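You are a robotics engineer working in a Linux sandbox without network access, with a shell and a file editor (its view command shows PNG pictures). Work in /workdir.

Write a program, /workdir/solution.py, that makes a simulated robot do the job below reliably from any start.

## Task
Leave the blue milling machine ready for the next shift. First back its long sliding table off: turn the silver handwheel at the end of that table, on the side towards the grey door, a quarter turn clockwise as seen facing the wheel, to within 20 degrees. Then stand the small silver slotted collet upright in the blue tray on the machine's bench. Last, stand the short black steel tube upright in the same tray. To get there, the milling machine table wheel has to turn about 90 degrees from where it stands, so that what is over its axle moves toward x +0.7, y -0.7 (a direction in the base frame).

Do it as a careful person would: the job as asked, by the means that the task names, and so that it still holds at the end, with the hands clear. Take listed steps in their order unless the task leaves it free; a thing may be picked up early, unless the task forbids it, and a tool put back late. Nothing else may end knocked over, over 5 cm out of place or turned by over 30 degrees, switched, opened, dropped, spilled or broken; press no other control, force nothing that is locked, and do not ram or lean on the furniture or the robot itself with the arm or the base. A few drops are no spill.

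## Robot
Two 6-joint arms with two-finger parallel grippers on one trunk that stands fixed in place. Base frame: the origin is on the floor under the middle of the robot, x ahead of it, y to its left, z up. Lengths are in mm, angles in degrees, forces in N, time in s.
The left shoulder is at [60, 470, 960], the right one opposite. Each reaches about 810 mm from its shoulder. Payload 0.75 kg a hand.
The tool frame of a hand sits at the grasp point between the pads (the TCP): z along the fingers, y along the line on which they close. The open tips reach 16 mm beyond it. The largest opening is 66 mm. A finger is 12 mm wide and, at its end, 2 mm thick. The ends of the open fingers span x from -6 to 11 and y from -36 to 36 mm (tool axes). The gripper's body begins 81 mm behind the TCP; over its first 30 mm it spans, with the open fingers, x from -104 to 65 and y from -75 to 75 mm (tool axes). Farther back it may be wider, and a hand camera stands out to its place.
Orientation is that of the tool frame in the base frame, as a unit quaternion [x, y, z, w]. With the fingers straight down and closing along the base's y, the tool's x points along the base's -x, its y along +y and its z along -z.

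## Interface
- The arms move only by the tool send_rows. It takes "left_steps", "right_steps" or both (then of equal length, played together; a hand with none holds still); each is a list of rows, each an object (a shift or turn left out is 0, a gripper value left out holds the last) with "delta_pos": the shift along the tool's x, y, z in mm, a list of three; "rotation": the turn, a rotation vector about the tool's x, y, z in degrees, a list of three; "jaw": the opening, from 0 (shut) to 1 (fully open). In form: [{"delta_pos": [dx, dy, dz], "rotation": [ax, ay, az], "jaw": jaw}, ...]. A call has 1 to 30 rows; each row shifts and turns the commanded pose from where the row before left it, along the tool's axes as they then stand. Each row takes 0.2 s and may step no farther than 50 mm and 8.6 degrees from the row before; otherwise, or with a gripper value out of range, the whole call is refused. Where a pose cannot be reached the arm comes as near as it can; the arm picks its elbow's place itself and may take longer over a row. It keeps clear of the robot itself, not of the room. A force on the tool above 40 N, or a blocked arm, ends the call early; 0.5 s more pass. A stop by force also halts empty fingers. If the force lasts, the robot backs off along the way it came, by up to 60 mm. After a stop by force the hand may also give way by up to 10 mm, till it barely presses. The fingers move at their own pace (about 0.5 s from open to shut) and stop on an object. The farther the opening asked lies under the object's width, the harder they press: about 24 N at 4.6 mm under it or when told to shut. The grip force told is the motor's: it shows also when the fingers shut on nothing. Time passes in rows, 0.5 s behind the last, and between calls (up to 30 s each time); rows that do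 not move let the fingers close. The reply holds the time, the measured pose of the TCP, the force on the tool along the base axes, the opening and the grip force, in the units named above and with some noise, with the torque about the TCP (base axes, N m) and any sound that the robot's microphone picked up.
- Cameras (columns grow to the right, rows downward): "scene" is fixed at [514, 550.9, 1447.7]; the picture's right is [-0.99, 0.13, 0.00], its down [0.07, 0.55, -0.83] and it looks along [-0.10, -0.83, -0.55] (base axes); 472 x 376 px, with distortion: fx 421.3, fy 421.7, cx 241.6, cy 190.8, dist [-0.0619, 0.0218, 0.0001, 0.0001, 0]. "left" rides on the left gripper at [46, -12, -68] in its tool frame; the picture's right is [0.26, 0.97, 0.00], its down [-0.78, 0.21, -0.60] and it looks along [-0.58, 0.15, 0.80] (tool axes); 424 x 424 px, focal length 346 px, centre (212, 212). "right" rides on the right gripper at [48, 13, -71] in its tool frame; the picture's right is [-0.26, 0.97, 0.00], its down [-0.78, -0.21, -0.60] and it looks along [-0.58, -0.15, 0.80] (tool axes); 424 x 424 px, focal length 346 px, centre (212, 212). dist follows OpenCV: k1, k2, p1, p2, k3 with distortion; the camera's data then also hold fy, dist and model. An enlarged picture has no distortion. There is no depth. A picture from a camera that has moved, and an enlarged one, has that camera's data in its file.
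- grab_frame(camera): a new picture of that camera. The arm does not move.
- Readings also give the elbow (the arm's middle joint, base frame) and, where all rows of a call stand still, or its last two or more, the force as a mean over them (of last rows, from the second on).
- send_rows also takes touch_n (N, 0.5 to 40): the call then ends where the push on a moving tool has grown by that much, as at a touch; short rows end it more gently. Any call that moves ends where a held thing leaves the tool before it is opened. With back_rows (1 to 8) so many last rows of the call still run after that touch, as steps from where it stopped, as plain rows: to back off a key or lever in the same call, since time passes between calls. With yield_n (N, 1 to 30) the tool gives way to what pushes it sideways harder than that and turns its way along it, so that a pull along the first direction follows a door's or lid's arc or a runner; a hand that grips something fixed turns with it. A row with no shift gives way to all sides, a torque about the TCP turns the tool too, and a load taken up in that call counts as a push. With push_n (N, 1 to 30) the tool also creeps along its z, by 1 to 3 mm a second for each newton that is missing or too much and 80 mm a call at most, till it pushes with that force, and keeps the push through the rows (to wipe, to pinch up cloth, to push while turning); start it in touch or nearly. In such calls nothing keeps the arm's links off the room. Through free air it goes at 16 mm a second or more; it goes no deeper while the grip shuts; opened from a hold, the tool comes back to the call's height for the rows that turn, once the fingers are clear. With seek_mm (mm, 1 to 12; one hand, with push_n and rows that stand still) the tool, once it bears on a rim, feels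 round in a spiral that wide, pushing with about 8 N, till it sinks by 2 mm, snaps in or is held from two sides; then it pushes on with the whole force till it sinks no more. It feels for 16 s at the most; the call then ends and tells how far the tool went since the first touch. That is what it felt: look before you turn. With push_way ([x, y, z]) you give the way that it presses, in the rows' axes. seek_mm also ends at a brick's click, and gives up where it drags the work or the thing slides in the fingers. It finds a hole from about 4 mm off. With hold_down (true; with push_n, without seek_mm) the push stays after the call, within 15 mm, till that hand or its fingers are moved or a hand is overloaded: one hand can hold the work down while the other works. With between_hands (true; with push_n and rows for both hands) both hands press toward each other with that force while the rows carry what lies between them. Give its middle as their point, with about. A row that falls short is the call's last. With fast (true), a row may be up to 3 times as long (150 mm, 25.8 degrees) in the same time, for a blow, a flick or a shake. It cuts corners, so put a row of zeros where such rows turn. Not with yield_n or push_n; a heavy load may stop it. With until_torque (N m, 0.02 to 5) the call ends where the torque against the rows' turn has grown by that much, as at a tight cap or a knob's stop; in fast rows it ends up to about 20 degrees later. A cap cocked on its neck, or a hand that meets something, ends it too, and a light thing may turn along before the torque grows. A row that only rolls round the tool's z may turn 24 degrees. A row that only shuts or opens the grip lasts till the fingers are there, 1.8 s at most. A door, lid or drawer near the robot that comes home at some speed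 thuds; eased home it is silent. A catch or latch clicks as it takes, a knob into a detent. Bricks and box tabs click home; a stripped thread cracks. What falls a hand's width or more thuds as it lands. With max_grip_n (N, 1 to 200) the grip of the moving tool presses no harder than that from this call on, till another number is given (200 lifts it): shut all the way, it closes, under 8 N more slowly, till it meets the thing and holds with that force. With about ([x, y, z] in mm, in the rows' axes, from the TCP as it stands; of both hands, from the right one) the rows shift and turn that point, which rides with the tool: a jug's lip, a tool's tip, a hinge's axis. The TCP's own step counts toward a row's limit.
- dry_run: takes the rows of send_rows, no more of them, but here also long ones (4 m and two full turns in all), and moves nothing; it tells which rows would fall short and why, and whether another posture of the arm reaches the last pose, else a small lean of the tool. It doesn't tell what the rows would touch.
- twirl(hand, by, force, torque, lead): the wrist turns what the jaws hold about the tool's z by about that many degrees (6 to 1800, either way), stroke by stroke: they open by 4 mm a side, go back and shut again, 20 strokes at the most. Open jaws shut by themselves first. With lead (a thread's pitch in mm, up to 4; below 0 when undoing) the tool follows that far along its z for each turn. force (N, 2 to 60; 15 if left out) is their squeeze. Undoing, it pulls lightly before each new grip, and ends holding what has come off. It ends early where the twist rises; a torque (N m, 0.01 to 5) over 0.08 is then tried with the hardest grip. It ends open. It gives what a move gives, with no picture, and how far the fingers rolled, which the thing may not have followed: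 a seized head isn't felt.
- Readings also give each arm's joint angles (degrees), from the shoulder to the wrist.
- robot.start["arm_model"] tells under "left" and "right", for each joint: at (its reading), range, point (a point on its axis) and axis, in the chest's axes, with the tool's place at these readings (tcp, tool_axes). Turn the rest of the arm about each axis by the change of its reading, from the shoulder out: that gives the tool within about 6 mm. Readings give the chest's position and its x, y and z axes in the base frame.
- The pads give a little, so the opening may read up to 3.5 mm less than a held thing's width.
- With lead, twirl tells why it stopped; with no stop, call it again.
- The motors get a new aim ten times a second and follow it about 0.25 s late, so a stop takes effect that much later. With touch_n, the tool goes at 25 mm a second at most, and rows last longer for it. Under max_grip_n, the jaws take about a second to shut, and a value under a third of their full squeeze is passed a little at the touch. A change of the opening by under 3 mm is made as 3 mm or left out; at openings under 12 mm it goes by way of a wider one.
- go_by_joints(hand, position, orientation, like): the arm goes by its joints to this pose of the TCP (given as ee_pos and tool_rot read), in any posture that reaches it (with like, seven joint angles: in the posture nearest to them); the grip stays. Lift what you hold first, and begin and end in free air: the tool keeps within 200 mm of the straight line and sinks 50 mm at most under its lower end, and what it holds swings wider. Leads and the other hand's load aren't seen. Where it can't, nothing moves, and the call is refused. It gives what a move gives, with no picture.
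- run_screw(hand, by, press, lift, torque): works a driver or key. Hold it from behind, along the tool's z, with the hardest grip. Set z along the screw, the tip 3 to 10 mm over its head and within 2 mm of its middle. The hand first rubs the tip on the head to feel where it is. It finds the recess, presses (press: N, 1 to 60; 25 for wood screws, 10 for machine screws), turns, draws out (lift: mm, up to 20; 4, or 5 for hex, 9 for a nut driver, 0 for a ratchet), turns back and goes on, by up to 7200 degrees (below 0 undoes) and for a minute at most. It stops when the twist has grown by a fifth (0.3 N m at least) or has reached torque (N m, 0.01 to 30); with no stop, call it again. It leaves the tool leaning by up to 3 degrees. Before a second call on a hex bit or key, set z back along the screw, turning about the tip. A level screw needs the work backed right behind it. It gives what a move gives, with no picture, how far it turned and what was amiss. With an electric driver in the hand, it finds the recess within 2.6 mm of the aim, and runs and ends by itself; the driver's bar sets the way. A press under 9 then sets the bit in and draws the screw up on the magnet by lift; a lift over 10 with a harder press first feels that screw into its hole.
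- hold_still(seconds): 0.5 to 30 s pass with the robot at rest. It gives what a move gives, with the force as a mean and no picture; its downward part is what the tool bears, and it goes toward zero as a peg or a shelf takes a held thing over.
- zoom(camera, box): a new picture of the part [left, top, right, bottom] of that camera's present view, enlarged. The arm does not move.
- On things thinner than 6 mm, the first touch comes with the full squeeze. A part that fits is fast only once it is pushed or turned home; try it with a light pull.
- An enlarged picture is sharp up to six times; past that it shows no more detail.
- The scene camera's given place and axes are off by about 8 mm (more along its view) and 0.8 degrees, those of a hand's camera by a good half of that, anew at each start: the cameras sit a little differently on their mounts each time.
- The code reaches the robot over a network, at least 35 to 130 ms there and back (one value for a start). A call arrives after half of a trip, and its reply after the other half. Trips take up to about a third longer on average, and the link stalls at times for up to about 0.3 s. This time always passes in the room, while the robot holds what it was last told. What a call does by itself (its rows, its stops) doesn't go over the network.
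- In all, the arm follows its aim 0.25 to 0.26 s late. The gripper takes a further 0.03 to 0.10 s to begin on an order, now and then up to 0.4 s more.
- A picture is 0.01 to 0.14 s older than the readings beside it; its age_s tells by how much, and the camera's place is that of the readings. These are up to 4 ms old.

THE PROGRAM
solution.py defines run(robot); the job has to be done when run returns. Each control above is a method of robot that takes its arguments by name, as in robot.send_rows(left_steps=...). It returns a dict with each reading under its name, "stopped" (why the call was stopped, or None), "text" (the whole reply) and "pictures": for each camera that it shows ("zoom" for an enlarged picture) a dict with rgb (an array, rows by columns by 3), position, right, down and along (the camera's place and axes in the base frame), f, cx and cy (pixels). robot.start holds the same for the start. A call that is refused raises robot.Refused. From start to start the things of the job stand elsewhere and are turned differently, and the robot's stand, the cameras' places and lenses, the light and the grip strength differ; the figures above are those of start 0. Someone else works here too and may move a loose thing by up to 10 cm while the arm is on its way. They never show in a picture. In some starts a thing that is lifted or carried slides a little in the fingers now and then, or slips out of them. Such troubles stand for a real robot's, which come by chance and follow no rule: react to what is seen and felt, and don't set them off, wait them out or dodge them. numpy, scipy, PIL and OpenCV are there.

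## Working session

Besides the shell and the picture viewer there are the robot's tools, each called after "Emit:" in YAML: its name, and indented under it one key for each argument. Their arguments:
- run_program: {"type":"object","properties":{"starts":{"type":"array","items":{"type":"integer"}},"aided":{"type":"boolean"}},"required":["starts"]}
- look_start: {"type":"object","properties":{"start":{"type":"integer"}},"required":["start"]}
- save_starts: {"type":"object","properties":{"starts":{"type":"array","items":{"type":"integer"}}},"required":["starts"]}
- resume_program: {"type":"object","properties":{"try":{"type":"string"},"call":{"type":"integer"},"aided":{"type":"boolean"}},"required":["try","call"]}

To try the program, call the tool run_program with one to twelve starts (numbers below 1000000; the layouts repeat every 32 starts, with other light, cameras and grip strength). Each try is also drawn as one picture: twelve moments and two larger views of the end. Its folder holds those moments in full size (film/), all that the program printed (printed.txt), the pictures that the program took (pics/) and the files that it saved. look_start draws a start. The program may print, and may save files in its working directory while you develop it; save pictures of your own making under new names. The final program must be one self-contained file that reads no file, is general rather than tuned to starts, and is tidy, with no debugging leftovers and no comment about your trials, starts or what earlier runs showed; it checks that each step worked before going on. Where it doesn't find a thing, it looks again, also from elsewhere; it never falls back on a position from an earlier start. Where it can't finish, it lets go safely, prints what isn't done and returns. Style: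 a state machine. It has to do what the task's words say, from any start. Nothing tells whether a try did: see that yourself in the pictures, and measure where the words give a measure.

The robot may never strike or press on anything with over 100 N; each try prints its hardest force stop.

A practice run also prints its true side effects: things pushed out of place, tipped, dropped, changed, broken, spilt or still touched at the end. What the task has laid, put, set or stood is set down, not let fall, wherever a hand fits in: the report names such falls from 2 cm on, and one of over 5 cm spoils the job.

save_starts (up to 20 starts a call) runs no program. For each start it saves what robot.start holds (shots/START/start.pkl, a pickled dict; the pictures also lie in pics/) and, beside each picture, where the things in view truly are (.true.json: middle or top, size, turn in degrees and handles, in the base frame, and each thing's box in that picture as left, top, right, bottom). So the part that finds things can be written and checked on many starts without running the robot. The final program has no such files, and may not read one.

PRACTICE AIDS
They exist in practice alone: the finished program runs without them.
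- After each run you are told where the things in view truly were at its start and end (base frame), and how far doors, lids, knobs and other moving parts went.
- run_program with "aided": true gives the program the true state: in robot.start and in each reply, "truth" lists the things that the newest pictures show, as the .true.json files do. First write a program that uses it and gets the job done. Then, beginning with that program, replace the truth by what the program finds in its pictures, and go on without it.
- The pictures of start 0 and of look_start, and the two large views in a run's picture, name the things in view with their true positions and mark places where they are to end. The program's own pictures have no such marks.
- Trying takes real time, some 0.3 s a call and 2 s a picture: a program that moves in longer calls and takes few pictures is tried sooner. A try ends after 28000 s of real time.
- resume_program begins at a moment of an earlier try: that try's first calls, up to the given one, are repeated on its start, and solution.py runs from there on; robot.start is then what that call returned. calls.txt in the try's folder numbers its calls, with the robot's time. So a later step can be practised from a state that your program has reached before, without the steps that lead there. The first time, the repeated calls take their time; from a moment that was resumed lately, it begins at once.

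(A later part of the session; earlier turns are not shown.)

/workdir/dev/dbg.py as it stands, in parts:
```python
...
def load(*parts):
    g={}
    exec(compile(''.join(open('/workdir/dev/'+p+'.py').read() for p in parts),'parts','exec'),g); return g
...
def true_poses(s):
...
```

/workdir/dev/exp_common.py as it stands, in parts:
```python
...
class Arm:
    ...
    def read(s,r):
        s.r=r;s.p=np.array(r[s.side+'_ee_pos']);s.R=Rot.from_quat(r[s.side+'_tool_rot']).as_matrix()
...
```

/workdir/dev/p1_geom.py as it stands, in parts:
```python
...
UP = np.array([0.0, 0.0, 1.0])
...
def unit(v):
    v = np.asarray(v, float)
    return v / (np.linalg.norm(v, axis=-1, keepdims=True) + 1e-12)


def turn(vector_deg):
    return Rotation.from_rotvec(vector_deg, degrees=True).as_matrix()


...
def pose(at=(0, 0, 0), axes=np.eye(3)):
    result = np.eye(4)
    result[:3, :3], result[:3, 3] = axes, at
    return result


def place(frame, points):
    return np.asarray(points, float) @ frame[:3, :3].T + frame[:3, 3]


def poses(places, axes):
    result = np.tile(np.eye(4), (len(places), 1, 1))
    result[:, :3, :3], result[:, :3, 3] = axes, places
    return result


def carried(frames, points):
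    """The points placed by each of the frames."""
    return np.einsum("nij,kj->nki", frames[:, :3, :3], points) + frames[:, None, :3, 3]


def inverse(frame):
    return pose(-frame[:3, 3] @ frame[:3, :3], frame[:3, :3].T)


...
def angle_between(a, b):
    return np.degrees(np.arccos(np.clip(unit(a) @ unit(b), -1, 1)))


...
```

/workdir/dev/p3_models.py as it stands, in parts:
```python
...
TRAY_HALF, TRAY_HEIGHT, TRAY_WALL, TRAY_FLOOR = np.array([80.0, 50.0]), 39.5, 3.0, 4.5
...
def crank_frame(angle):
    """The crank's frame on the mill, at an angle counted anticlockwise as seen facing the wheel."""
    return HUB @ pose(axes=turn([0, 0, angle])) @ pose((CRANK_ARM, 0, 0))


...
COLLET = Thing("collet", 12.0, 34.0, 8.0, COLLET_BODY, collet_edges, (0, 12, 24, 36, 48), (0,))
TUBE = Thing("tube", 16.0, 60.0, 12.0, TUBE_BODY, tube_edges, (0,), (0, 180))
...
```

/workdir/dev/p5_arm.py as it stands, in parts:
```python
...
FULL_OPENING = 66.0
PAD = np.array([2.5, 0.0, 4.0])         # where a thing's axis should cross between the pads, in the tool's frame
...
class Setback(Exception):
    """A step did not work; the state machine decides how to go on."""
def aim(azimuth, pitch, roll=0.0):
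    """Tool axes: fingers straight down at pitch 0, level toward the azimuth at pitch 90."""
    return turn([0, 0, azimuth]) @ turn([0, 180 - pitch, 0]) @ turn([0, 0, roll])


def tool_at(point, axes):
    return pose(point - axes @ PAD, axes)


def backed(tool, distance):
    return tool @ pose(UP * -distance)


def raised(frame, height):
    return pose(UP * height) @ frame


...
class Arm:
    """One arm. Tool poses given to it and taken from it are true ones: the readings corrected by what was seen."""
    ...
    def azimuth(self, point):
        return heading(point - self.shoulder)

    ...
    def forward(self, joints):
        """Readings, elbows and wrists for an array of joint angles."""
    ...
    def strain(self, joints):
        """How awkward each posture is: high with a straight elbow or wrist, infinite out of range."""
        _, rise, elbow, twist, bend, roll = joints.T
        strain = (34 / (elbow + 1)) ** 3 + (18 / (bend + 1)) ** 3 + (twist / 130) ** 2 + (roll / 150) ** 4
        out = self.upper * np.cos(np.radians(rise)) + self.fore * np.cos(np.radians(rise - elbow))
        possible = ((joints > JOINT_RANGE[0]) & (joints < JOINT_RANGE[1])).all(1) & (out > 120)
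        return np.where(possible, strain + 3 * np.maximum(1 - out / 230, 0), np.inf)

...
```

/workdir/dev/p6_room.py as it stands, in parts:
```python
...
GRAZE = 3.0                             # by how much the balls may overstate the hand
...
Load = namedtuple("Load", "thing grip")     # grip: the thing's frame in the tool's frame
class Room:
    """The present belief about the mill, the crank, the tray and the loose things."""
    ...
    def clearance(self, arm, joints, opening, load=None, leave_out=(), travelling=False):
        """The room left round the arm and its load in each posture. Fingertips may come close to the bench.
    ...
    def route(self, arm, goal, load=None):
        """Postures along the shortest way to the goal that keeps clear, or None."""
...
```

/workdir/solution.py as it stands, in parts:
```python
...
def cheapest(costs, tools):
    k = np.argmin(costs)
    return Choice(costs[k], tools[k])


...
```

```bash
cd /workdir/dev && cat p6_room.py p7_plan.py
```

```text
# ---------------------------------------------------------------- what is where, and the ways through it

STAND = np.array([(-200, -610, 0), (180, 610, 835)], float)
BENCH = np.array([(-518, -46, 0), (200, 950, BENCH_Z)], float)
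MILL_BOXES = np.array([(s.corners.min(0), s.corners.max(0)) for s in MILL_SOLIDS] + [
    ((-25, 0, 1025), (25, 50, 1075)),           # the wheel's shaft
    ((-105, 130, 1079), (40, 230, 1160)),       # the tool clamped on the table
    ((-172, 185, 1110), (-90, 215, 1125)),      # its rod
    ((-125, 260, 945), (130, 560, 1170)),       # the saddle and the vice
    ((-275, 280, 1300), (100, 520, 1700)),      # the head
], float)
MARGIN = 25.0                           # room wanted on the way
GRAZE = 3.0                             # by how much the balls may overstate the hand


def to_boxes(points, boxes):
    beyond = np.maximum(boxes[:, 0] - points[..., None, :], points[..., None, :] - boxes[:, 1])
    return (np.linalg.norm(np.maximum(beyond, 0), axis=-1) + np.minimum(beyond.max(-1), 0)).min(-1)


def to_line(points, corners):
    steps, offsets = np.diff(corners, axis=0), points[..., None, :] - corners[:-1]
    share = np.clip((offsets * steps).sum(-1) / (steps ** 2).sum(-1), 0, 1)
    return np.linalg.norm(offsets - share[..., None] * steps, axis=-1).min(-1)


def to_cylinder(points, radius, low, high):
    across = np.hypot(points[..., 0], points[..., 1]) - radius
    along = np.maximum(low - points[..., 2], points[..., 2] - high)
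    return np.hypot(np.maximum(across, 0), np.maximum(along, 0)) + np.minimum(np.maximum(across, along), 0)


def to_tray_walls(points):
    beyond = np.abs(points[..., :2]) - (TRAY_HALF - 11)
    across = np.linalg.norm(np.maximum(beyond, 0), axis=-1) + np.minimum(beyond.max(-1), 0) - 11
    across = np.abs(across + TRAY_WALL / 2) - TRAY_WALL / 2
    above = points[..., 2] - TRAY_HEIGHT
    return np.where(above > 0, np.hypot(np.maximum(across, 0), above), across)


Load = namedtuple("Load", "thing grip")     # grip: the thing's frame in the tool's frame


class Room:
    """The present belief about the mill, the crank, the tray and the loose things."""

    def __init__(self, arms):
        self.arms = arms
        self.mill = self.crank = self.tray = None
        self.things = {}

    def screens(self, leave_out=()):
        """What may stand between a camera and what it looks at."""
        screens = [(self.mill, MILL_SOLIDS)]
        if self.tray is not None and "tray" not in leave_out:
            screens.append((self.tray, TRAY_WALLS))
        return screens + [(frame, [thing.body]) for thing, frame in self.things.items() if thing not in leave_out]

    def distance(self, points, leave_out=()):
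        """From the points to everything except the bench top and the robot."""
        on_mill = place(inverse(self.mill), points)
        result = np.minimum(to_boxes(on_mill, MILL_BOXES), to_line(on_mill, CABLE) - CABLE_RADIUS)
        if "crank" not in leave_out:
            if self.crank is None:
                frame, radius = HUB, CRANK_ARM + CRANK_RADIUS
            else:
                frame, radius = crank_frame(self.crank), CRANK_RADIUS
            result = np.minimum(result, to_cylinder(place(inverse(frame), on_mill), radius, 0, CRANK_END))
        if self.tray is not None:
            result = np.minimum(result, to_tray_walls(place(inverse(self.tray), points)))
        for thing, frame in self.things.items():
            if thing not in leave_out:
                local = place(inverse(frame), points)
                result = np.minimum(result, to_cylinder(local, thing.radius, -thing.height / 2, thing.height / 2))
        return result

    def clearance(self, arm, joints, opening, load=None, leave_out=(), travelling=False):
        """The room left round the arm and its load in each posture. Fingertips may come close to the bench.

        On its way the arm also keeps off the other arm, and above whatever may stand on the bench.
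        """
        tools, centres, radii = arm.balls(joints, opening)
        if load:
            leave_out = tuple(leave_out) + (load.thing,)
        on_mill = place(inverse(self.mill), centres)
        gaps = np.minimum(self.distance(centres, leave_out), to_boxes(centres, STAND[None]))
        gaps = np.minimum(gaps, to_boxes(on_mill, BENCH[None]) + 8 * (radii < 4))
        if travelling:
            gaps = np.minimum(gaps, to_boxes(on_mill, BENCH[None] + UP * (TUBE.height - 10)))
            for other in (other.body() for other in self.arms if other is not arm):
                big = other.radii > 12
                apart = np.linalg.norm(centres[:, :, None] - other.centres[big], axis=-1) - other.radii[big]
                gaps = np.minimum(gaps, apart.min(-1) - 15)
        gaps = (gaps - radii).min(1)
        if load:
            reach = load.thing.height / 2 - load.thing.radius * 0.6
            core = carried(tools, place(load.grip, np.linspace(-reach, reach, 4)[:, None] * UP))
            gaps = np.minimum(gaps, self.distance(core, leave_out).min(1) - load.thing.radius)
        return gaps

    def cost(self, arm, stages, opening, load=None, leave_out=()):
        """How awkward each choice is; `stages` holds, for each stage of a motion, a tool pose for each choice."""
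        joints = np.array([arm.joints(tools) for tools in stages])
        cost = np.max([arm.strain(stage) for stage in joints], axis=0)
        cost[np.abs(joints - joints[0])[..., 3].max(0) > 70] = np.inf
        room = np.full(len(cost), np.inf)
        for stage in joints:
            open_ = np.isfinite(cost) & (room > -GRAZE)
            if open_.any():
                room[open_] = np.minimum(room[open_], self.clearance(arm, stage[open_], opening, load, leave_out))
        return np.where(room > -GRAZE, cost + 9 * np.exp(-np.maximum(room, -GRAZE) / 7), np.inf)

    def route(self, arm, goal, load=None):
        """Postures along the shortest way to the goal that keeps clear, or None."""
        start = arm.tool
        outward = unit(((start + goal)[:3, 3] / 2 - arm.shoulder) * [1, 1, 0])
        stops = [pose(arm.shoulder + outward * reach + UP * 130, aim(heading(outward), 20)) for reach in (300, 420)]
        for tool, back, lift, pull in itertools.product((start, goal), (0, 60), (0, 50, 130), (0, 100, 220)):
            if back or lift or pull:
                inward = unit((arm.shoulder - tool[:3, 3]) * [1, 1, 0])
                stops.append(nudged(backed(tool, back), UP * lift + inward * pull))
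        stops = arm.joints([start, goal] + stops)
        places = arm.forward(stops)[0][:, :3, 3]
        room = self.clearance(arm, stops, arm.opening, load, travelling=True)
        lengths = np.linalg.norm(places[:, None] - places, axis=-1) + 0.5 * np.abs(stops[:, None] - stops).max(-1)

        @functools.cache
        def spare(i, j):
            path = arm.swing(stops[i], stops[j], 15, 6)
            from_ends = np.linalg.norm(arm.forward(path)[0][:, None, :3, 3] - places[:2], axis=-1)
            wanted = np.minimum((room[:2] - 2 + 0.2 * from_ends).min(1), MARGIN)
            return (self.clearance(arm, path, arm.opening, load, travelling=True) - wanted).min()

        usable = 2 + np.flatnonzero((np.isfinite(arm.strain(stops)) & (room > 5))[2:])
        ways = [(0, 1)] + [(0, k, 1) for k in usable] + [(0, i, j, 1) for i, j in itertools.permutations(usable, 2)]
        ways.sort(key=lambda way: sum(lengths[leg] + 15 for leg in zip(way, way[1:])))
        for allowed, way in itertools.product((0, -8), ways):
            legs = list(zip(way, way[1:]))
            if all(spare(*leg) >= allowed for leg in sorted(legs, key=lambda leg: min(leg) > 1)):
                return np.vstack([[*arm.swing(stops[i], stops[j]), stops[j]] for i, j in legs])
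        return None


# ---------------------------------------------------------------- choosing grips, places and viewpoints

CRANK_HOLD = 58.0                       # where along the crank it is gripped
LEANS = (10, 20, 28, 35, 42, 50, -30, -45)
TRAY_SPOTS = np.array(list(itertools.product((-50, -25, 0, 25, 50), (-21, 0, 21), [TRAY_FLOOR])), float)

Choice = namedtuple("Choice", "cost tool")
Plan = namedtuple("Plan", "cost arm grip pick place")
NO_PLAN = Plan(np.inf, None, None, None, None)


def approach_opening(thing):
    return 2 * thing.radius + 26


def release_opening(thing):
    return 2 * thing.radius + 14


def cheapest(costs, tools):
    k = np.argmin(costs)
    return Choice(costs[k], tools[k])


def all_round(frames, tool):
    """The tool, given in a thing's frame, carried round the z axis of each of the frames."""
    spins = poses(np.zeros((48, 3)), turn(np.outer(np.arange(48) * 7.5, UP)))
    return (np.reshape(frames, (-1, 1, 4, 4)) @ spins @ tool).reshape(-1, 4, 4)


def choose_pick(room, arm, thing, grip):
    frames = [room.things[thing] @ pose(axes=turn([end, 0, 0])) for end in thing.ends]
    tools = all_round(frames, inverse(grip))
    stages = [tools, backed(tools, 35), backed(tools, 70), raised(tools, 40)]
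    return cheapest(room.cost(arm, stages, approach_opening(thing), leave_out=[thing]), tools)


def choose_place(room, arm, load, feet, dislikes=0.0):
    """The best tool pose in which the load stands upright on one of the feet's places."""
    tools = all_round(poses(feet + UP * load.thing.height / 2, np.eye(3)), inverse(load.grip))
    costs = room.cost(arm, [tools, raised(tools, 28), raised(tools, 55)], release_opening(load.thing), load)
    open_ = np.isfinite(costs)
    if open_.any():
        leaving = [backed(tools[open_], 35), backed(tools[open_], 70)]
        costs[open_] += 0.5 * room.cost(arm, leaving, release_opening(load.thing), leave_out=[load.thing])
    return cheapest((costs.reshape(len(feet), -1).T + dislikes).T.ravel(), tools)


def plan_move(room, thing, feet, dislikes=0.0):
    """The best way to pick the thing up and stand it on one of the feet's places."""
    best = NO_PLAN
    for arm, lean in itertools.product(room.arms, LEANS):
        grip = inverse(tool_at(UP * thing.hold, aim(0, lean)))
        pick = choose_pick(room, arm, thing, grip)
        cost = pick.cost + ((lean - 22) / 30) ** 2
        if cost < best.cost:
            put = choose_place(room, arm, Load(thing, grip), feet, dislikes)
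            best = min(best, Plan(cost + put.cost, arm, grip, pick.tool, put.tool), key=lambda plan: plan.cost)
    return best


def crank_tools(room, arm, angles, sidelong, lifted, flipped):
    """Tool poses that hold the crank at the angles, pointing a little off the line from the shoulder."""
    axle, tools = room.mill[:3, 1], []
    for angle in angles:
        point = place(room.mill @ crank_frame(angle), UP * CRANK_HOLD)
        slope = 90 - angle_between(point - arm.shoulder, UP)
        along = aim(arm.azimuth(point) + sidelong, 90 + slope + lifted)[:, 2]
        across = unit(np.cross(along, -axle)) * (-1 if flipped else 1)
        tools.append(tool_at(point, np.c_[np.cross(across, along), across, along]))
    return np.array(tools)


def plan_crank(room, start, end):
    """The arm and the way of holding (see crank_tools) that best take the crank from one angle to the other."""
    ways = list(itertools.product(range(-45, 46, 5), range(-60, 21, 5), (False, True)))
    options = []
    for arm in room.arms:
        tools = np.array([crank_tools(room, arm, np.linspace(start, end, 3), *way) for way in ways]).swapaxes(0, 1)
        stages = [*tools, backed(tools[0], 60), backed(tools[-1], 60)]
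        costs = room.cost(arm, stages, FULL_OPENING, leave_out=["crank"])
        costs += 2 * (tools[0][:, :3, 2] @ room.mill[:3, 1]) ** 2 + 3 * (tools[0][:, :3, 0] @ room.mill[:3, 1] > 0)
        options.append((costs.min(), arm, ways[np.argmin(costs)]))
    cost, arm, way = min(options, key=lambda option: option[0])
    if not np.isfinite(cost):
        raise Setback("no arm can hold the crank through its turn")
    return arm, way
```

```bash
cd /workdir/dev && cat e5.py log.py dbg.py t8.py t9.py t5.py exp_common.py; ls /workdir /workdir/runs /workdir/shots | head -100
```

```text
def run(robot):
    T={t['name']:t for t in robot.start['truth']}
    w=T['milling machine table wheel']
    R,L=Arm(robot,'right'),Arm(robot,'left'); room=Room([R,L])
    room.mill=pose((*w['pivot'][:2],0),turn([0,0,heading(w['axis'])-90])); M=room.mill
    tr=T['out tray']; room.tray=pose((*tr['top'][:2],850),turn([0,0,tr['yaw']]))
    room.things={COLLET:pose(T['collet']['centre']),TUBE:pose(T['steel spacer']['centre'])}
    def go(a,g):
        a.play(room.route(a,g)); print('go miss',(a.tool-g)[:3,3])
    go(L,pose((200,330,1100),aim(-45,0)))
    room.crank=-124.6
    arm,way=plan_crank(room,-124.6,-214.6); print(way)
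    g=crank_tools(room,R,[-124.6],*way)[0]
    go(R,backed(g,70)); R.settle(backed(g,35)); print('miss',R.miss(backed(g,35)));  R.settle(g); print('miss',R.miss(g)); R.picture()
    R.set_jaws(0,20); angle=-124.6; push=0; hub=M@HUB; off=place(inverse(hub),place(R.tool,PAD))-place(inverse(hub),place(g,PAD))
    for k in range(14):
        step=max(-214.6-angle,-12); angs=np.linspace(angle,angle+step,3); tl=crank_tools(room,R,angs,*way); tl[:,:3,3]+=R.tool[:3,3]-tl[0,:3,3]
        path=R.joints(tl[1:]); d=unit((tl[-1]-tl[0])[:3,3]); st=R.play(path,push*R.leaning(path[-1],d),learn=False)
        p=place(inverse(hub),place(R.tool,PAD))-off; new=angle+(heading(p)-angle+180)%360-180
        short=np.radians(new-angle-step)*46; push=np.clip(push+.8*short,0,60) if not st else push*.5; angle=new; print('turned %.1f'%(-124.6-angle),'radius %.1f z %.1f push %.1f'%(np.hypot(*p[:2]),p[2],push))
        if angle<-211: break
    R.relax(); R.picture(); R.set_jaws(66); R.glide(backed(R.tool,70)); room.crank=angle; R.picture()
    c=place(M,(-214,115,961)); axes=aim(R.azimuth(c),40); a=tool_at(c-axes[:,1]*-35,axes); R.set_jaws(0)
    a=tool_at(c-axes[:,1]*28+axes[:,2]*15,axes); go(R,backed(a,70)); R.settle(a); R.picture()
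    for k in range(1,9):
        b=a@pose((0,5*k,0)); R.glide(b,3,learn=False); print('across',5*k,place(inverse(b),R.tool[:3,3]))
        if k%2==0: R.picture()
        if R.miss(b)>9: break
    R.glide(backed(R.tool,70))


import pickle
np.set_printoptions(suppress=True,precision=1,linewidth=200)
_send=Arm.send
def _s2(self,rows,**k):
    r=_send(self,rows,**k); now=[t.get('now') for t in r.get('truth',[]) if 'table wheel' in t['name']]
    notes=[l for l in r['text'].split('\n') if not l.startswith(('time','left_','right_','chest','right joints','left joints','stops so far'))]
    print('    t',r['time'],self.side[0],len(rows),'q',self.posture.round(),'lead',self.solve(self.command)[0]-self.posture,'F',np.round(r[self.side+'_ft_force']),self.opening,r[self.side+'_grasp_force'],now or '',notes or ''); return r
Arm.send=_s2
import sys,pickle,json,glob,os
import numpy as np, cv2
np.set_printoptions(suppress=True,linewidth=200,precision=2)
def load(*parts):
    g={}
    exec(compile(''.join(open('/workdir/dev/'+p+'.py').read() for p in parts),'parts','exec'),g); return g
def draw(view,items,scale=2,gamma=.75,crop=None):
    im=cv2.resize(((view.rgb/255.)**gamma*255).astype(np.uint8),None,fx=scale,fy=scale,interpolation=cv2.INTER_CUBIC)
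    col=[(255,60,60),(255,255,0),(0,255,255),(0,255,0)]
    for model,frame,cam in items:
        _,px,n,k,_=view.project(model,frame,cam if cam is not None else view.camera)
        for p,kk in zip(px,k): cv2.circle(im,tuple(np.round(((p+.5)*scale-.5)*8).astype(int).tolist()),8,col[kk],-1,cv2.LINE_AA,3)
    return im
def label(im,t): cv2.putText(im,t,(3,13),0,.45,(255,255,0),1,cv2.LINE_AA); return im
def tile(ims,cols,path='/workdir/view/t.png'):
    h=max(i.shape[0] for i in ims);w=max(i.shape[1] for i in ims); M=np.zeros((h*((len(ims)+cols-1)//cols),w*cols,3),np.uint8)
    for k,i in enumerate(ims): M[h*(k//cols):h*(k//cols)+i.shape[0],w*(k%cols):w*(k%cols)+i.shape[1]]=i
    cv2.imwrite(path,M[...,::-1])
def truth(s):
    T={}
    for ss in (s%32,s%32+32):
      for c in ['scene','left','right']:
        f=f'/workdir/shots/{ss}/pics/000_{c}.true.json'
        if os.path.exists(f):
            for t in json.load(open(f))['things']: T.setdefault(t['name'],t)
    return T
def true_poses(s):
    from scipy.spatial.transform import Rotation as R
    T=truth(s); w=T['milling machine table wheel']
    def P(at,yaw):
        M=np.eye(4);M[:3,:3]=R.from_euler('z',yaw,degrees=True).as_matrix();M[:3,3]=at;return M
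    o=dict(mill=P([w['pivot'][0],w['pivot'][1],0],np.degrees(np.arctan2(w['axis'][1],w['axis'][0]))-90))
    tr=T['out tray']; o['tray']=P([tr['top'][0],tr['top'][1],tr['top'][2]-4],tr['yaw'])
    o['collet']=P(T['collet']['centre'],T['collet']['yaw']); o['tube']=P(T['steel spacer']['centre'],0)
    return o
import os; os.environ['OMP_NUM_THREADS']=os.environ['OPENBLAS_NUM_THREADS']='1'
from dbg import *
import time,types
globals().update(load('p1_geom','p2_vision','p3_models','p4_find','p5_arm','p6_room','p7_plan')); cv2.setNumThreads(1)
np.set_printoptions(precision=0)
def setup(s):
    st=pickle.load(open(f'../shots/{s}/start.pkl','rb')); T=true_poses(s); rb=types.SimpleNamespace(start=st)
    R,L=Arm(rb,'right'),Arm(rb,'left'); room=Room([R,L]); room.mill=T['mill']; room.tray=T['tray']; room.tray[2,3]=850; room.things={COLLET:T['collet'],TUBE:T['tube']}; room.crank=-124.6
    return room,R,L
def one(s):
    room,R,L=setup(s); t0=time.time()
    arm,way=plan_crank(room,-124.6,-214.6); tl=crank_tools(room,arm,[-124.6,-214.6],*way); q=arm.joints(tl)
    out='%d %s %s %s %s cl%.0f t%.1f'%(s,arm.side[0],way,q[0],q[1],room.clearance(arm,q,66,leave_out=['crank']).min(),time.time()-t0); room.crank-=90
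    for th in (COLLET,TUBE):
        t0=time.time(); p=plan_move(room,th,place(room.tray,TRAY_SPOTS))
        if p.arm is None: out+='\n    %s NONE'%th.name; continue
        a=p.arm; ld=Load(th,p.grip); end=p.place@p.grip
        out+='\n    %s %.1f %s lean %.0f pick %s cl%.0f place %s cl%.0f at %s t%.1f'%(th.name,p.cost,a.side[0],angle_between(-p.pick[:3,2],UP),a.joints(p.pick)[0],room.clearance(a,a.joints(p.pick),approach_opening(th),leave_out=[th])[0],a.joints(p.place)[0],room.clearance(a,a.joints(p.place),release_opening(th),ld)[0],place(inverse(room.tray),end[:3,3])[:2],time.time()-t0)
        room.things[th]=end
    return out
if __name__=='__main__':
    import multiprocessing as mp
    with mp.get_context('fork').Pool(2) as p:
        for o in p.imap(one,range(32)): print(o,flush=True)
from t8 import *
np.set_printoptions(precision=0,linewidth=250)
def G(th,lean,sh): return inverse(backed(tool_at(UP*(th.hold+3*sh),aim(0,lean)),4*sh))
for s,ths in ((30,[COLLET]),(2,[COLLET]),(22,[TUBE])):
    room,R,L=setup(s); room.crank-=90
    xs=np.arange(-56,57,8.); ys=np.arange(-27,28,9.)
    for th in ths:
      print(s,place(inverse(room.mill),room.things[th][:3,3]),[np.linalg.norm((room.things[th][:3,3]-a.shoulder)[:2]) for a in (R,L)])
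      for sh in (0,1):
        for a in (R,L):
            print(' ',th.name,sh,a.side,'pick cost',' '.join('%d:%.1f'%(lean,choose_pick(room,a,th,G(th,lean,sh)).cost) for lean in range(10,71,5)))
        if s==22: continue
        for y in ys[::-1]:
            row=''
            for x in xs:
                best=(99,0,0,0)
                for lean in range(20,61,4):
                    ld=Load(th,G(th,lean,sh))
                    c=choose_place(room,R,ld,place(room.tray,[[x,y,4.5]]))
                    if np.isfinite(c.cost): best=min(best,(c.cost,room.clearance(R,R.joints(c.tool),release_opening(th),ld)[0],lean,R.joints(c.tool)[0,2]))
                row+='%4.0f/%2d/%2.0f'%best[1:] if best[2] else '         .'
            print('   ',row)
import os; os.environ['OMP_NUM_THREADS']=os.environ['OPENBLAS_NUM_THREADS']='1'
from dbg import *
import time
globals().update(load('p1_geom','p2_vision','p3_models','p4_find')); cv2.setNumThreads(1)
def one(s):
    st=pickle.load(open(f'../shots/{s}/start.pkl','rb')); T=true_poses(s); t0=time.time()
    v=View(st['pictures']['scene']); f=find_mill(v,[np.array([60,k*470,960.]) for k in(1,-1)]); d=inverse(T['mill'])@f.pose
    out='%d mill %.2f %.2f %s %.1f t%.1f'%(s,f.score,f.share,d[:2,3].round(),turn_of(d[:3,:3])[2],time.time()-t0)
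    v.camera=f.camera; v.screens=[(f.pose,MILL_SOLIDS)]; t0=time.time(); I=inverse(f.pose); J=inverse(T['mill'])
    g=find_tray(v,f.pose); a,b=I@g.pose,J@T['tray']; out+=' | tray %.2f %s %.1f t%.1f'%(g.score,(a-b)[:2,3].round(),(heading(a[:,0])-heading(b[:,0])+90)%180-90,time.time()-t0)
    for th in (COLLET,TUBE):
        g=find_standing(v,th,place(f.pose,bench_spots(60)),40); out+=' | %s %.2f %s'%(th.name,g.score,(I@g.pose-J@T[th.name])[:2,3].round())
    return out
if __name__=='__main__':
    import multiprocessing as mp
    with mp.get_context('fork').Pool(2) as p:
        for o in p.imap(one,range(40)): print(o,flush=True)
import numpy as np, pickle
from scipy.spatial.transform import Rotation as Rot
LOG=[]
def tool_axes(az,pitch):
    a,p=np.radians([az,pitch]); h=np.array([np.cos(a),np.sin(a),0]); z=h*np.sin(p)-np.array([0,0,1.])*np.cos(p)
    y=np.array([-h[1],h[0],0]); return np.c_[np.cross(y,z),y,z]
class Arm:
    def __init__(s,robot,side):
        s.robot=robot;s.side=side;s.read(robot.start);s.cp,s.cR=s.p.copy(),s.R.copy()
        s.sh=np.array([60,470 if side=='left' else -470,960.])
    def read(s,r):
        s.r=r;s.p=np.array(r[s.side+'_ee_pos']);s.R=Rot.from_quat(r[s.side+'_tool_rot']).as_matrix()
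    def az(s,p): return np.degrees(np.arctan2(p[1]-s.sh[1],p[0]-s.sh[0]))
    def rows(s,rows,tag='',**k):
        r=s.robot.send_rows(**{s.side+'_steps':rows},**k); s.read(r); LOG.append((tag,s.side,s.cp.copy(),s.cR.copy(),r))
        print(tag,'t',r['time'],'err',(s.p-s.cp).round(1),np.degrees(Rot.from_matrix(s.R@s.cR.T).as_rotvec()).round(1),'F',r[s.side+'_ft_force'],'j',r[s.side+'_joint angles'],r[s.side+'_opening'],r[s.side+'_grasp_force'],r['stopped'],list(r.get('pictures',{})))
        return r
    def go(s,p,R=None,tag='',step=25,turn=6,tail=0,jaw=None,**k):
        p=np.array(p,float); R=s.cR if R is None else R
        rv=Rot.from_matrix(s.cR.T@R).as_rotvec(); n=int(max(1,np.ceil(np.linalg.norm(p-s.cp)/step),np.ceil(np.degrees(np.linalg.norm(rv))/turn)))
        n=min(n,30-tail); rows=[]
        for i in range(n):
            Ri=s.cR@Rot.from_rotvec(rv*i/n).as_matrix()
            rows.append(dict(delta_pos=(Ri.T@(p-s.cp)/n).tolist(),rotation=np.degrees(rv/n).tolist()))
        rows+=[{'delta_pos':[0,0,0]} for _ in range(tail)]
        if jaw is not None: rows[0]['jaw']=jaw
        s.cp,s.cR=p,R
        return s.rows(rows,tag,**k)
    def pic(s,tag,box=None,cam=None):
        cam=cam or s.side
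        r=s.robot.zoom(camera=cam,box=box) if box else s.robot.grab_frame(camera=cam)
        LOG.append((tag,s.side,s.p.copy(),s.R.copy(),r)); return r
def mframe(st):
    w=[t for t in st['truth'] if 'wheel' in t['name']][0]
    a=np.array(w['axis'],float);a/=np.linalg.norm(a); x=np.cross(a,[0,0,1.]); o=np.array(w['pivot'],float);o[2]=0
    return np.c_[x,a,[0,0,1.]],o
/workdir:
dev
pics
runs
shots
solution.py
start0
tools
view

/workdir/runs:
002_start1
004_start3
004_start4
004_start7
005_start3
005_start4
006_start15
006_start16
006_start2
006_start35
006_start6
006_start9
007_start9
008_start9
009_start9
010_start16
010_start3
010_start9
011_start9

/workdir/shots:
0
1
10
11
12
13
14
15
16
17
18
19
2
20
21
22
23
24
25
26
27
28
29
3
30
31
32
33
34
35
36
37
38
39
4
5
6
7
8
9
```

View /workdir/start0/pics/000_scene.png

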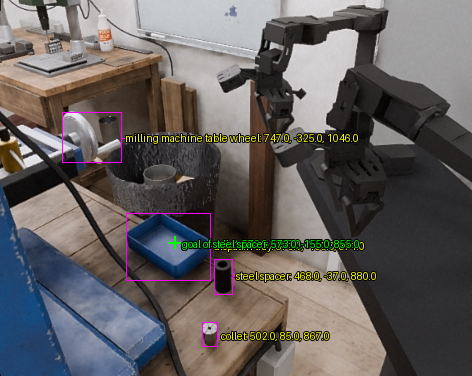

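```bash
cd /workdir && cat runs/011_start9/printed.txt | cut -c1-220 | head -80; cat shots/0/pics/000_scene.true.json 2>/dev/null | head -c 3000; ls shots/0 shots/0/pics
```

```text
    t 4.6 l 20 q [-45. 111.  99.  -1.  99.   0.] lead [ 0.3 -0.  -0.4  0.1  0.5  0.2] F [ 5. -6.  1.] 66.0 0.1 [-0.0] 
go miss [-6.2  0.1  7.1]
(-10, -20, False)
    t 11.4 r 27 q [ 25.  43.  58. -87.  15.   3.] lead [-0.1 -0.2 -0.3  0.6 -0.3 -0.7] F [-11.  -4.   4.] 66.0 0.1 [-0.0] 
go miss [-0.1  3.6  6. ]
    t 13.2 r 6 q [ 24.  35.  45. -66.  15. -18.] lead [-0.2 -0.2 -0.2 -1.3 -0.2  0.9] F [-18. -10.   5.] 66.0 0.1 [-0.0] 
miss 1.0952693164443454
    t 14.7 r 5 q [ 24.  24.  27. -45.  19. -40.] lead [-0.2 -0.1 -0.3 -0.5 -0.3  0.3] F [-22. -14.   2.] 66.0 0.2 [-0.0] 
miss 0.7962731576673355
    t 17.5 r 3 q [ 23.  24.  26. -45.  19. -42.] lead [ 0.1  0.1  0.6 -0.9  0.   2.3] F [-4. -3.  2.] 16.5 19.3 [0.1] 
    t 18.7 r 3 q [ 23.  26.  30. -46.  17. -40.] lead [ 0.4  2.9  1.3 -1.8 -0.2  3.1] F [30. 16. -6.] 16.5 18.7 [6.5] 
turned 7.9 radius 45.9 z 58.1 push 2.7
    t 19.8 r 3 q [ 23.  27.  31. -49.  17. -37.] lead [ 0.4  3.4  1.5 -2.  -0.8  3.3] F [30. 15. -8.] 16.5 18.2 [11.1] 
turned 13.0 radius 46.8 z 58.2 push 7.0
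    t 21.0 r 3 q [ 24.  28.  34. -51.  16. -35.] lead [ 0.5  3.5  1.  -2.  -0.6  3.4] F [ 30.  16. -10.] 16.7 19.2 [15.5] 
turned 18.0 radius 47.7 z 58.1 push 11.5
    t 22.3 r 3 q [ 24.  29.  35. -53.  16. -34.] lead [ 0.6  4.   1.  -2.2 -0.6  3.8] F [-10.  -8.  -1.] 16.7 19.6 [18.6] ['stopped in row 3 (right hand): the force on the tool passed its limit at 40 N (the readings are 
turned 20.9 radius 48.4 z 58.1 push 5.8
    t 23.5 r 3 q [ 24.  30.  36. -55.  16. -31.] lead [ 0.4  3.5  0.9 -1.3 -0.5  2.6] F [-4. -4.  0.] 17.2 20.0 [22.0] ['stopped in row 3 (right hand): the force on the tool passed its limit at 40 N (the readings are fro
turned 24.6 radius 48.9 z 58.0 push 2.9
    t 24.8 r 3 q [ 24.  30.  37. -57.  15. -29.] lead [ 0.4  3.2  0.7 -0.3 -0.   2. ] F [-10.  -9.   1.] 16.9 20.2 [24.7] ['stopped in row 3 (right hand): the force on the tool passed its limit at 40 N (the readings are 
turned 27.2 radius 49.5 z 57.6 push 1.4
    t 26.2 r 3 q [ 24.  31.  37. -57.  15. -29.] lead [ 0.4  3.2  0.9 -1.3 -0.2  2.9] F [-6. -4.  0.] 17.2 20.1 [26.7] ['stopped in row 3 (right hand): the force on the tool passed its limit at 40 N (the readings are fro
turned 29.5 radius 49.8 z 57.8 push 0.7
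    t 27.4 r 3 q [ 24.  31.  38. -60.  15. -26.] lead [ 0.3  2.8  0.3  0.7 -0.   0.4] F [ 31.  15. -15.] 17.4 20.7 [31.1] 
turned 33.8 radius 50.1 z 57.6 push 5.7
    t 28.5 r 3 q [ 24.  32.  38. -61.  15. -26.] lead [ 0.4  3.3  0.2  1.  -0.2  0.5] F [-4. -2. -1.] 16.9 19.8 [33.0] ['stopped in row 3 (right hand): the force on the tool passed its limit at 40 N (the readings are fro
turned 35.4 radius 50.3 z 58.0 push 2.8
    t 29.7 r 3 q [ 24.  32.  38. -59.  15. -28.] lead [ 0.4  3.1  0.5 -1.4 -0.2  2.6] F [ 18.   6. -14.] 17.2 20.6 [34.2] 
turned 36.9 radius 50.3 z 58.0 push 9.6
    t 31.1 r 3 q [ 24.  32.  39. -60.  15. -27.] lead [ 0.4  3.5  0.1 -0.2  0.   1.3] F [-6. -4.  1.] 17.2 20.2 [35.2] ['stopped in row 3 (right hand): the force on the tool passed its limit at 40 N (the readings are fro
turned 37.1 radius 50.2 z 58.1 push 4.8
    t 32.4 r 3 q [ 24.  32.  39. -61.  15. -25.] lead [ 0.3  3.3  0.1  1.3 -0.   0.1] F [-3. -3.  1.] 16.9 19.3 [35.3] ['stopped in row 3 (right hand): the force on the tool passed its limit at 40 N (the readings are fro
turned 37.1 radius 50.4 z 58.1 push 2.4
    t 33.5 r 3 q [ 24.  32.  39. -62.  15. -25.] lead [ 0.3  3.1  0.1  1.9  0.2 -0.5] F [ 33.  16. -14.] 16.9 19.8 [35.3] 
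turned 37.6 radius 50.4 z 57.9 push 9.8
    t 34.7 r 3 q [ 24.  32.  39. -60.  15. -27.] lead [ 0.4  3.4  0.  -0.7 -0.   2. ] F [ 26.  12. -15.] 16.9 19.9 [36.4] 
turned 39.2 radius 50.4 z 58.1 push 16.5
    t 35.6 r 2 q [ 24.  32.  39. -61.  15. -26.] lead [ 0.1  1.  -0.2  0.7 -0.  -0.5] F [ 5.  4. -5.] 16.9 19.8 [36.9] 
    t 37.2 r 3 q [ 24.  32.  39. -60.  15. -27.] lead [ 0.1  1.  -0.1 -0.4 -0.   0.2] F [ 1. -0. -4.] 66.0 0.2 [36.9] 
    t 39.6 r 9 q [  26.   49.   65. -100.   14.   15.] lead [ 0.3  1.5  0.2  1.4  0.5 -1.3] F [20.  7. -6.] 66.0 0.2 [36.9] 
    t 41.2 r 3 q [ 26.  49.  65. -99.  14.  14.] lead [ 0.3  1.4  0.2  0.8  0.6 -1. ] F [15.  6. -6.] 0.0 23.0 [36.9] 
    t 45.6 r 19 q [36. 43. 44.  2. 49. -4.] lead [-0.1 -1.2 -0.9  0.7  0.4 -0.5] F [-22. -16.  -8.] 0.0 22.9 [36.9] 
go miss [-2.8  0.5  5.1]
    t 48.1 r 10 q [36. 28. 27.  2. 50. -4.] lead [-0.2 -1.6 -1.8  0.4  1.2  0.2] F [-28. -22.  -5.] 0.0 23.4 [36.9] 
    t 49.3 r 3 q [37. 27. 25.  2. 52. -3.] lead [ 0.  -0.9 -0.2  0.4  0.   0.1] F [-28. -21.  -5.] 0.0 23.8 [36.9] 
across 5 [-0.9 -0.5 -0.2]
    t 50.7 r 3 q [37. 27. 26.  2. 51. -3.] lead [ 0.4  1.7 -0.1  0.1  0.3  0.3] F [-0. -1.  1.] 0.0 0.1 [36.9] ['stopped in row 3 (right hand): the force on the tool passed its limit at 40 N (the readings are from after 
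across 10 [ 2.6 -3.7  4.1]
    t 52.5 r 5 q [38. 27. 26.  1. 51. -2.] lead [ 0.2  1.4 -0.3  0.5  0.3  0.1] F [-3. -2. -0.] 0.0 0.0 [36.9] ['stopped in row 5 (right hand): the force on the tool passed its limit at 40 N (the readings are from after 
across 15 [ 3.3 -3.   2.7]
    t 54.0 r 5 q [38. 27. 26.  0. 51. -1.] lead [ 0.6  1.3 -0.   0.5 -0.1 -0.2] F [16.  8.  0.] 0.0 0.1 [36.9] 
across 20 [ 0.3 -7.6  0.2]
    t 55.8 r 6 q [38. 27. 26.  0. 52. -0.] lead [ 1.   1.3  0.1  0.3 -0.4  0.1] F [24. 13.  2.] 0.0 0.0 [36.9] 
across 25 [  0.4 -11.7  -0.6]
    t 58.2 r 9 q [38. 42. 42.  0. 50. -0.] lead [-0.1  1.5  0.2  0.2  0.2 -0.2] F [24. 19.  3.] 0.0 0.2 [36.9] 
{"time_s": 0.0, "things": [{"name": "milling machine table wheel", "centre": [747.0, -325.0, 1046.0], "handles": [[697.0, -341.0, 1012.0]], "moves": "turns", "axis": [0.71, 0.71, 0.0], "pivot": [750.0, -325.0, 1050.0], "now": -0.0, "shut_open": [-7200.0, 7200.0], "box": [62, 112, 121, 162]}, {"name": "collet", "centre": [502.0, 85.0, 867.0], "size": [24.0, 24.0, 34.0], "yaw": 105.0, "tilt": 0, "foot_top_z": [850.0, 884.0], "box": [202, 322, 217, 346]}, {"name": "out tray", "top": [573.0, -155.0, 855.0], "size": [154.0, 94.0], "yaw": 132.0}, {"name": "steel spacer", "centre": [468.0, -37.0, 880.0], "size": [32.0, 28.0, 60.0], "yaw": 111.0, "tilt": 0, "foot_top_z": [850.0, 910.0], "box": [214, 259, 232, 294]}, {"name": "dispatch tray", "centre": [573.0, -155.0, 871.0], "size": [160.0, 100.0, 40.0], "yaw": 132.0, "tilt": 1, "foot_top_z": [850.0, 893.0], "box": [126, 213, 210, 280]}]}shots/0:
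pics
start.pkl

shots/0/pics:
000_left.json
000_left.png
000_left.true.json
000_right.json
000_right.png
000_right.true.json
000_scene.json
000_scene.png
000_scene.true.json
```

```bash
cd /workdir/dev && mkdir -p old && cp p*.py old/ && python - <<'EOF'
import re
s=open('p6_room.py').read()
a=s.index('    def cost(self'); b=s.index('    def route(self')
s=s[:a]+'''    def cheapest(self, arm, stages, bias=0.0, limit=np.inf, **options):
        """The cost and index of the least awkward choice; each stage holds a posture for each choice."""
        cost = bias + np.max([arm.strain(stage.joints) for stage in stages], axis=0)
        cost[np.ptp([stage.joints[:, 3] for stage in stages], axis=0) > 70] = np.inf
        order, best = np.argsort(cost), (np.inf, 0)
        for batch in np.array_split(order, len(order) // 150 + 1):
            for stage in stages:
                batch = batch[cost[batch] < min(limit, best[0])]
                if len(batch):
                    room = self.clearance(arm, stage.joints[batch], stage.opening, stage.load, **options)
                    cost[batch] += np.where(room > -GRAZE, 5 * np.exp(-np.maximum(room, -GRAZE) / 6), np.inf)
            best = min([best, *zip(cost[batch], batch)])
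        return best

'''+s[b:]
s=s.replace('''Load = namedtuple("Load", "thing grip")     # grip: the thing's frame in the tool's frame
''','''Load = namedtuple("Load", "thing grip")     # grip: the thing's frame in the tool's frame
Stage = namedtuple("Stage", "joints opening load", defaults=[None])
''')
open('p6_room.py','w').write(s)
EOF
cat > p7_plan.py <<'EOF'


# ---------------------------------------------------------------- choosing grips, places and viewpoints

CRANK_HOLD = 58.0                       # where along the crank it is gripped
CRANK_CREEP = 0.12                      # mm that it rolls toward the fingertips for each degree that it turns
LEANS = sorted([*range(10, 71, 5), -30, -40, -50, -60, 80, 90, 110, 135], key=lambda lean: abs(lean - 22))
TRAY_SPOTS = np.array(list(itertools.product(np.linspace(-54, 54, 13), np.linspace(-27, 27, 7), [TRAY_FLOOR])))

Choice = namedtuple("Choice", "cost tool")
Plan = namedtuple("Plan", "cost arm grip pick place")


def approach_opening(thing):
    return 2 * thing.radius + 22


def release_opening(thing):
    return 2 * thing.radius + 14


def all_round(frames, tool):
    """The tool, given in a thing's frame, carried round the z axis of each of the frames."""
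    spins = poses(np.zeros((48, 3)), turn(np.outer(np.arange(48) * 7.5, UP)))
    return (np.reshape(frames, (-1, 1, 4, 4)) @ spins @ tool).reshape(-1, 4, 4)


def grips(thing):
    """Ways to hold the thing, each with how much it is disliked."""
    for shallow, lean in itertools.product((0, 1), LEANS):
        height = (thing.hold + 3 * shallow) * (1 if abs(lean) < 80 else 0.5 if abs(lean) <= 90 else -0.3)
        tool = backed(tool_at(UP * height, aim(0, lean)), 4 * shallow)
        yield inverse(tool), min(((abs(lean) - 22) / 30) ** 2, 4) + 2.5 * shallow


def choose_pick(room, arm, thing, grip, limit=np.inf):
    frames = [room.things[thing] @ pose(axes=turn([end, 0, 0])) for end in thing.ends]
    tools = all_round(frames, inverse(grip))
    stages = [Stage(arm.joints(stage), approach_opening(thing))
              for stage in (tools, backed(tools, 20), backed(tools, 40), backed(tools, 70))]
    stages += [Stage(arm.joints(raised(tools, height)), 2 * thing.radius) for height in (20, 45)]
    cost, k = room.cheapest(arm, stages, limit=limit, leave_out=[thing])
    return Choice(cost, tools[k])


def choose_place(room, arm, load, targets, dislikes, limit=np.inf):
    """The best tool pose in which the load rests in one of the target frames."""
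    thing, tools = load.thing, all_round(targets, inverse(load.grip))
    bias = np.repeat(dislikes, len(tools) // len(targets))
    open_ = bias + arm.strain(arm.joints(tools)) < limit
    if not open_.any():
        return Choice(np.inf, None)
    tools = tools[open_]
    stages = [Stage(arm.joints(tools), release_opening(thing), load)]
    stages += [Stage(arm.joints(backed(tools, back)), release_opening(thing)) for back in (20, 40, 70)]
    stages += [Stage(arm.joints(raised(tools, height)), 2 * thing.radius, load) for height in (25, 55)]
    cost, k = room.cheapest(arm, stages, bias[open_], limit, leave_out=[thing])
    return Choice(cost, tools[k])


def tray_targets(room, thing):
    """Frames of the thing standing in the tray, and how much each is disliked: the middle is left for the other."""
    feet = place(room.tray, TRAY_SPOTS)
    return poses(feet + UP * thing.height / 2, np.eye(3)), ((np.abs(TRAY_SPOTS[:, 0]) - 32) / 28) ** 2


def plan_move(room, thing, targets, dislikes):
    """The best way to pick the thing up and rest it in one of the target frames, or None."""
    best = Plan(np.inf, None, None, None, None)
    for (grip, dislike), arm in itertools.product(grips(thing), room.arms):
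        pick = choose_pick(room, arm, thing, grip, best.cost - dislike)
        cost = dislike + pick.cost
        if cost < best.cost:
            put = choose_place(room, arm, Load(thing, grip), targets, dislikes, best.cost - cost)
            if cost + put.cost < best.cost:
                best = Plan(cost + put.cost, arm, grip, pick.tool, put.tool)
    return best if best.arm else None


def crank_point(room, angle):
    return place(room.mill @ crank_frame(angle), UP * CRANK_HOLD)


def crank_paths(room, arm, joints, angles):
    """For postures that hold the crank at the first angle, those that hold it at each of the angles.

    Elbow and forearm keep still: a nearly straight elbow that folds makes the arm feel a force that is not there.
    """
    moving, axle = [0, 1, 4, 5], room.mill[:3, 1]

    def held(postures, creep):
        tools = arm.forward(postures)[0] @ arm.error
        return np.c_[carried(tools, [PAD + UP * creep])[:, 0], 100 * tools[:, :3, 1] @ axle]

    start, paths = held(joints, 0), [joints]
    for angle in angles[1:]:
        joints, creep = joints.copy(), CRANK_CREEP * abs(angle - angles[0])
        wanted = start + np.r_[crank_point(room, angle) - crank_point(room, angles[0]), 0]
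        for _ in range(4):
            now = held(joints, creep)
            slopes = np.stack([held(joints + 0.1 * np.eye(6)[k], creep) - now for k in moving], axis=2) / 0.1
            joints[:, moving] += np.clip(np.linalg.pinv(slopes) @ (wanted - now)[..., None], -12, 12)[..., 0]
        joints[np.linalg.norm(held(joints, creep) - wanted, axis=1) > 1, 2] = 0
        paths.append(joints)
    return np.array(paths)


def plan_stroke(room, end):
    """The arm and the tool pose, relative to the crank's hold, that best take the crank on to the angle."""
    point, axle, options = crank_point(room, room.crank), room.mill[:3, 1], []
    for arm in room.arms:
        tools = []
        for sidelong, pitch, flip in itertools.product(range(-45, 46, 5), range(30, 116, 5), (1, -1)):
            along = aim(arm.azimuth(point) + sidelong, pitch)[:, 2]
            across = unit(np.cross(axle, along)) * flip
            tools.append(tool_at(point, np.c_[np.cross(across, along), across, along]))
        tools = np.array(tools)
        tools = tools[np.isfinite(arm.strain(arm.joints(tools)))]
        if len(tools):
            paths = crank_paths(room, arm, arm.joints(tools), np.linspace(room.crank, end, 4))
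            ends = arm.forward(paths[-1])[0] @ arm.error
            stages = [*paths, arm.joints(backed(tools, 60)), arm.joints(backed(ends, 60))]
            bias = 2 * (tools[:, :3, 2] @ axle) ** 2 + 3 * (tools[:, :3, 0] @ axle > 0)
            cost, k = room.cheapest(arm, [Stage(joints, FULL_OPENING) for joints in stages], bias,
                                    leave_out=["crank"], travelling=True)
            options.append((cost, arm, pose(-point) @ tools[k]))
    cost, arm, hold = min(options, key=lambda option: option[0], default=(np.inf, None, None))
    if not np.isfinite(cost):
        raise Setback("no arm can hold the crank through its turn")
    return arm, hold
EOF
cat > t8.py <<'EOF'
import os; os.environ['OMP_NUM_THREADS']=os.environ['OPENBLAS_NUM_THREADS']='1'
from dbg import *
import time,types
globals().update(load('p1_geom','p2_vision','p3_models','p4_find','p5_arm','p6_room','p7_plan')); cv2.setNumThreads(1)
np.set_printoptions(precision=0)
def setup(s):
    st=pickle.load(open(f'../shots/{s}/start.pkl','rb')); T=true_poses(s); rb=types.SimpleNamespace(start=st)
    R,L=Arm(rb,'right'),Arm(rb,'left'); room=Room([R,L]); room.mill=T['mill']; room.tray=T['tray']; room.tray[2,3]=850; room.things={COLLET:T['collet'],TUBE:T['tube']}; room.crank=-124.6
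    L.reading=pose((160,285,1100),aim(-61,0)); R.reading=pose((224,-339,1100),aim(38,0))
    return room,R,L
def one(s):
    room,R,L=setup(s); t0=time.time(); out='%d'%s
    if 'w' in sys.argv[1]:
      for k in range(2):
        arm,hold=plan_stroke(room,room.crank-45); g=pose(crank_point(room,room.crank))@hold; q=crank_paths(room,arm,arm.joints(g),np.linspace(room.crank,room.crank-45,4))[:,0]
        out+=' %s %s %s cl%.0f t%.1f'%(arm.side[0],q[0],q[-1],room.clearance(arm,q,66,leave_out=['crank']).min(),time.time()-t0); room.crank-=45
    room.crank=-214.6
    if 't' in sys.argv[1]:
      for th in (COLLET,TUBE):
        t0=time.time(); p=plan_move(room,th,*tray_targets(room,th))
        if p is None: out+='\n    %s NONE'%th.name; continue
        a=p.arm; ld=Load(th,p.grip); end=p.place@p.grip
        out+='\n    %s %.1f %s lean %.0f/%.0f pick %s cl%.0f place %s cl%.0f at %s t%.1f'%(th.name,p.cost,a.side[0],angle_between(-p.pick[:3,2],UP),np.linalg.norm(p.grip[:3,3]),a.joints(p.pick)[0,2:],room.clearance(a,a.joints(p.pick),approach_opening(th),leave_out=[th])[0],a.joints(p.place)[0,2:],room.clearance(a,a.joints(p.place),release_opening(th),ld)[0],place(inverse(room.tray),end[:3,3])[:2],time.time()-t0)
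        room.things[th]=end
    return out
if __name__=='__main__':
    import multiprocessing as mp
    with mp.get_context('fork').Pool(2) as p:
        for o in p.imap(one,[int(a) for a in sys.argv[2:]] or range(32)): print(o,flush=True)
EOF
time python t8.py w 0 1 2 3 4 6 9 15 16 22 30; time python t8.py t 0 2 22 30
```

```text
0 r [ 22.  44.  52. -51.  50.  -9.] [ 24.  47.  52. -51.  54. -10.] cl35 t0.3 r [ 25.  46.  52. -58.  55.  -5.] [ 25.  49.  52. -58.  53.  -8.] cl34 t0.5
1 r [  25.   22.   34. -119.   24.   32.] [  30.   22.   34. -119.   42.   31.] cl27 t0.2 r [  28.   26.   39. -122.   33.   34.] [  26.   30.   39. -122.   25.   33.] cl30 t0.4
2 r [  25.   22.   34. -120.   24.   32.] [  30.   22.   34. -120.   42.   32.] cl27 t0.2 r [ 28.  28.  33. -78.  27.  -8.] [ 26.  31.  33. -78.  22.  -9.] cl29 t0.3
3 r [  25.   22.   35. -120.   24.   32.] [  30.   22.   35. -120.   42.   32.] cl27 t0.2 r [ 28.  28.  33. -78.  27.  -8.] [ 26.  31.  33. -78.  22.  -9.] cl29 t0.3
4 r [ 18.  38.  42.  -0.  31. -79.] [ 18.  43.  42.  -0.  39. -78.] cl33 t0.2 r [ 20.  43.  45. -10.  34. -70.] [ 19.  46.  45. -10.  30. -71.] cl30 t0.5
6 r [ 14.  58.  68. -31.  51. -22.] [ 16.  63.  68. -31.  55. -22.] cl29 t0.3 r [ 17.  60.  65. -32.  58. -22.] [ 16.  64.  65. -32.  56. -24.] cl30 t0.5
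9 r [  25.   22.   34. -119.   24.   32.] [  30.   22.   34. -119.   42.   32.] cl27 t0.2 r [  28.   26.   39. -123.   33.   35.] [  26.   30.   39. -123.   25.   33.] cl30 t0.4
15 r [ 14.  58.  68. -31.  51. -22.] [ 16.  63.  68. -31.  55. -22.] cl29 t0.3 r [ 17.  60.  65. -32.  58. -22.] [ 16.  64.  65. -32.  56. -24.] cl30 t0.6
16 r [  25.   22.   34. -119.   24.   32.] [  30.   22.   34. -119.   42.   32.] cl27 t0.2 r [  28.   26.   39. -123.   33.   35.] [  26.   30.   39. -123.   25.   33.] cl30 t0.4
22 r [ 22.  44.  52. -50.  50.  -9.] [ 24.  47.  52. -50.  54. -10.] cl35 t0.3 r [ 25.  46.  52. -58.  55.  -5.] [ 25.  49.  52. -58.  53.  -8.] cl34 t0.5
30 r [  25.   22.   35. -120.   24.   32.] [  30.   22.   35. -120.   42.   32.] cl27 t0.2 r [ 28.  28.  33. -78.  27.  -8.] [ 26.  31.  33. -78.  22.  -9.] cl29 t0.4
0
    collet 3.7 r lean 45/13 pick [39.  2. 31. -2.] cl21 place [ 73.  43.  24. -58.] cl13 at [ 27. -18.] t1.1
    tube 1.0 r lean 30/17 pick [66. -9. 40. 16.] cl38 place [ 64.   8.  41. -15.] cl21 at [-27.   9.] t0.6
2
    collet 4.9 r lean 40/13 pick [ 96. -54.  45. 100.] cl21 place [34.  6. 41. -9.] cl9 at [-27.   0.] t1.4
    tube 8.2 r lean 60/13 pick [76. 69. 66. 62.] cl34 place [ 41.  45.  19. 129.] cl6 at [9. 9.] t2.4
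22
    collet 4.5 r lean 45/13 pick [34.  2. 34. -3.] cl21 place [38. -6. 32.  8.] cl14 at [-27.  18.] t1.2
    tube 15.1 r lean 55/22 pick [ 31. -43.  37.  55.] cl-0 place [ 47. -54.  37.  71.] cl16 at [36.  9.] t0.5
30
    collet 11.3 r lean 50/19 pick [  93.   54.   70. -126.] cl27 place [ 31.  43.  46. -60.] cl6 at [-27.   0.] t2.9
    tube 7.0 r lean 55/16 pick [ 60. -59.  73. 109.] cl15 place [ 33.  29.  28. -36.] cl7 at [27. -9.] t2.3
real	0m2.857s
user	0m4.892s
sys	0m0.196s

real	0m8.917s
user	0m11.661s
sys	0m0.974s
```

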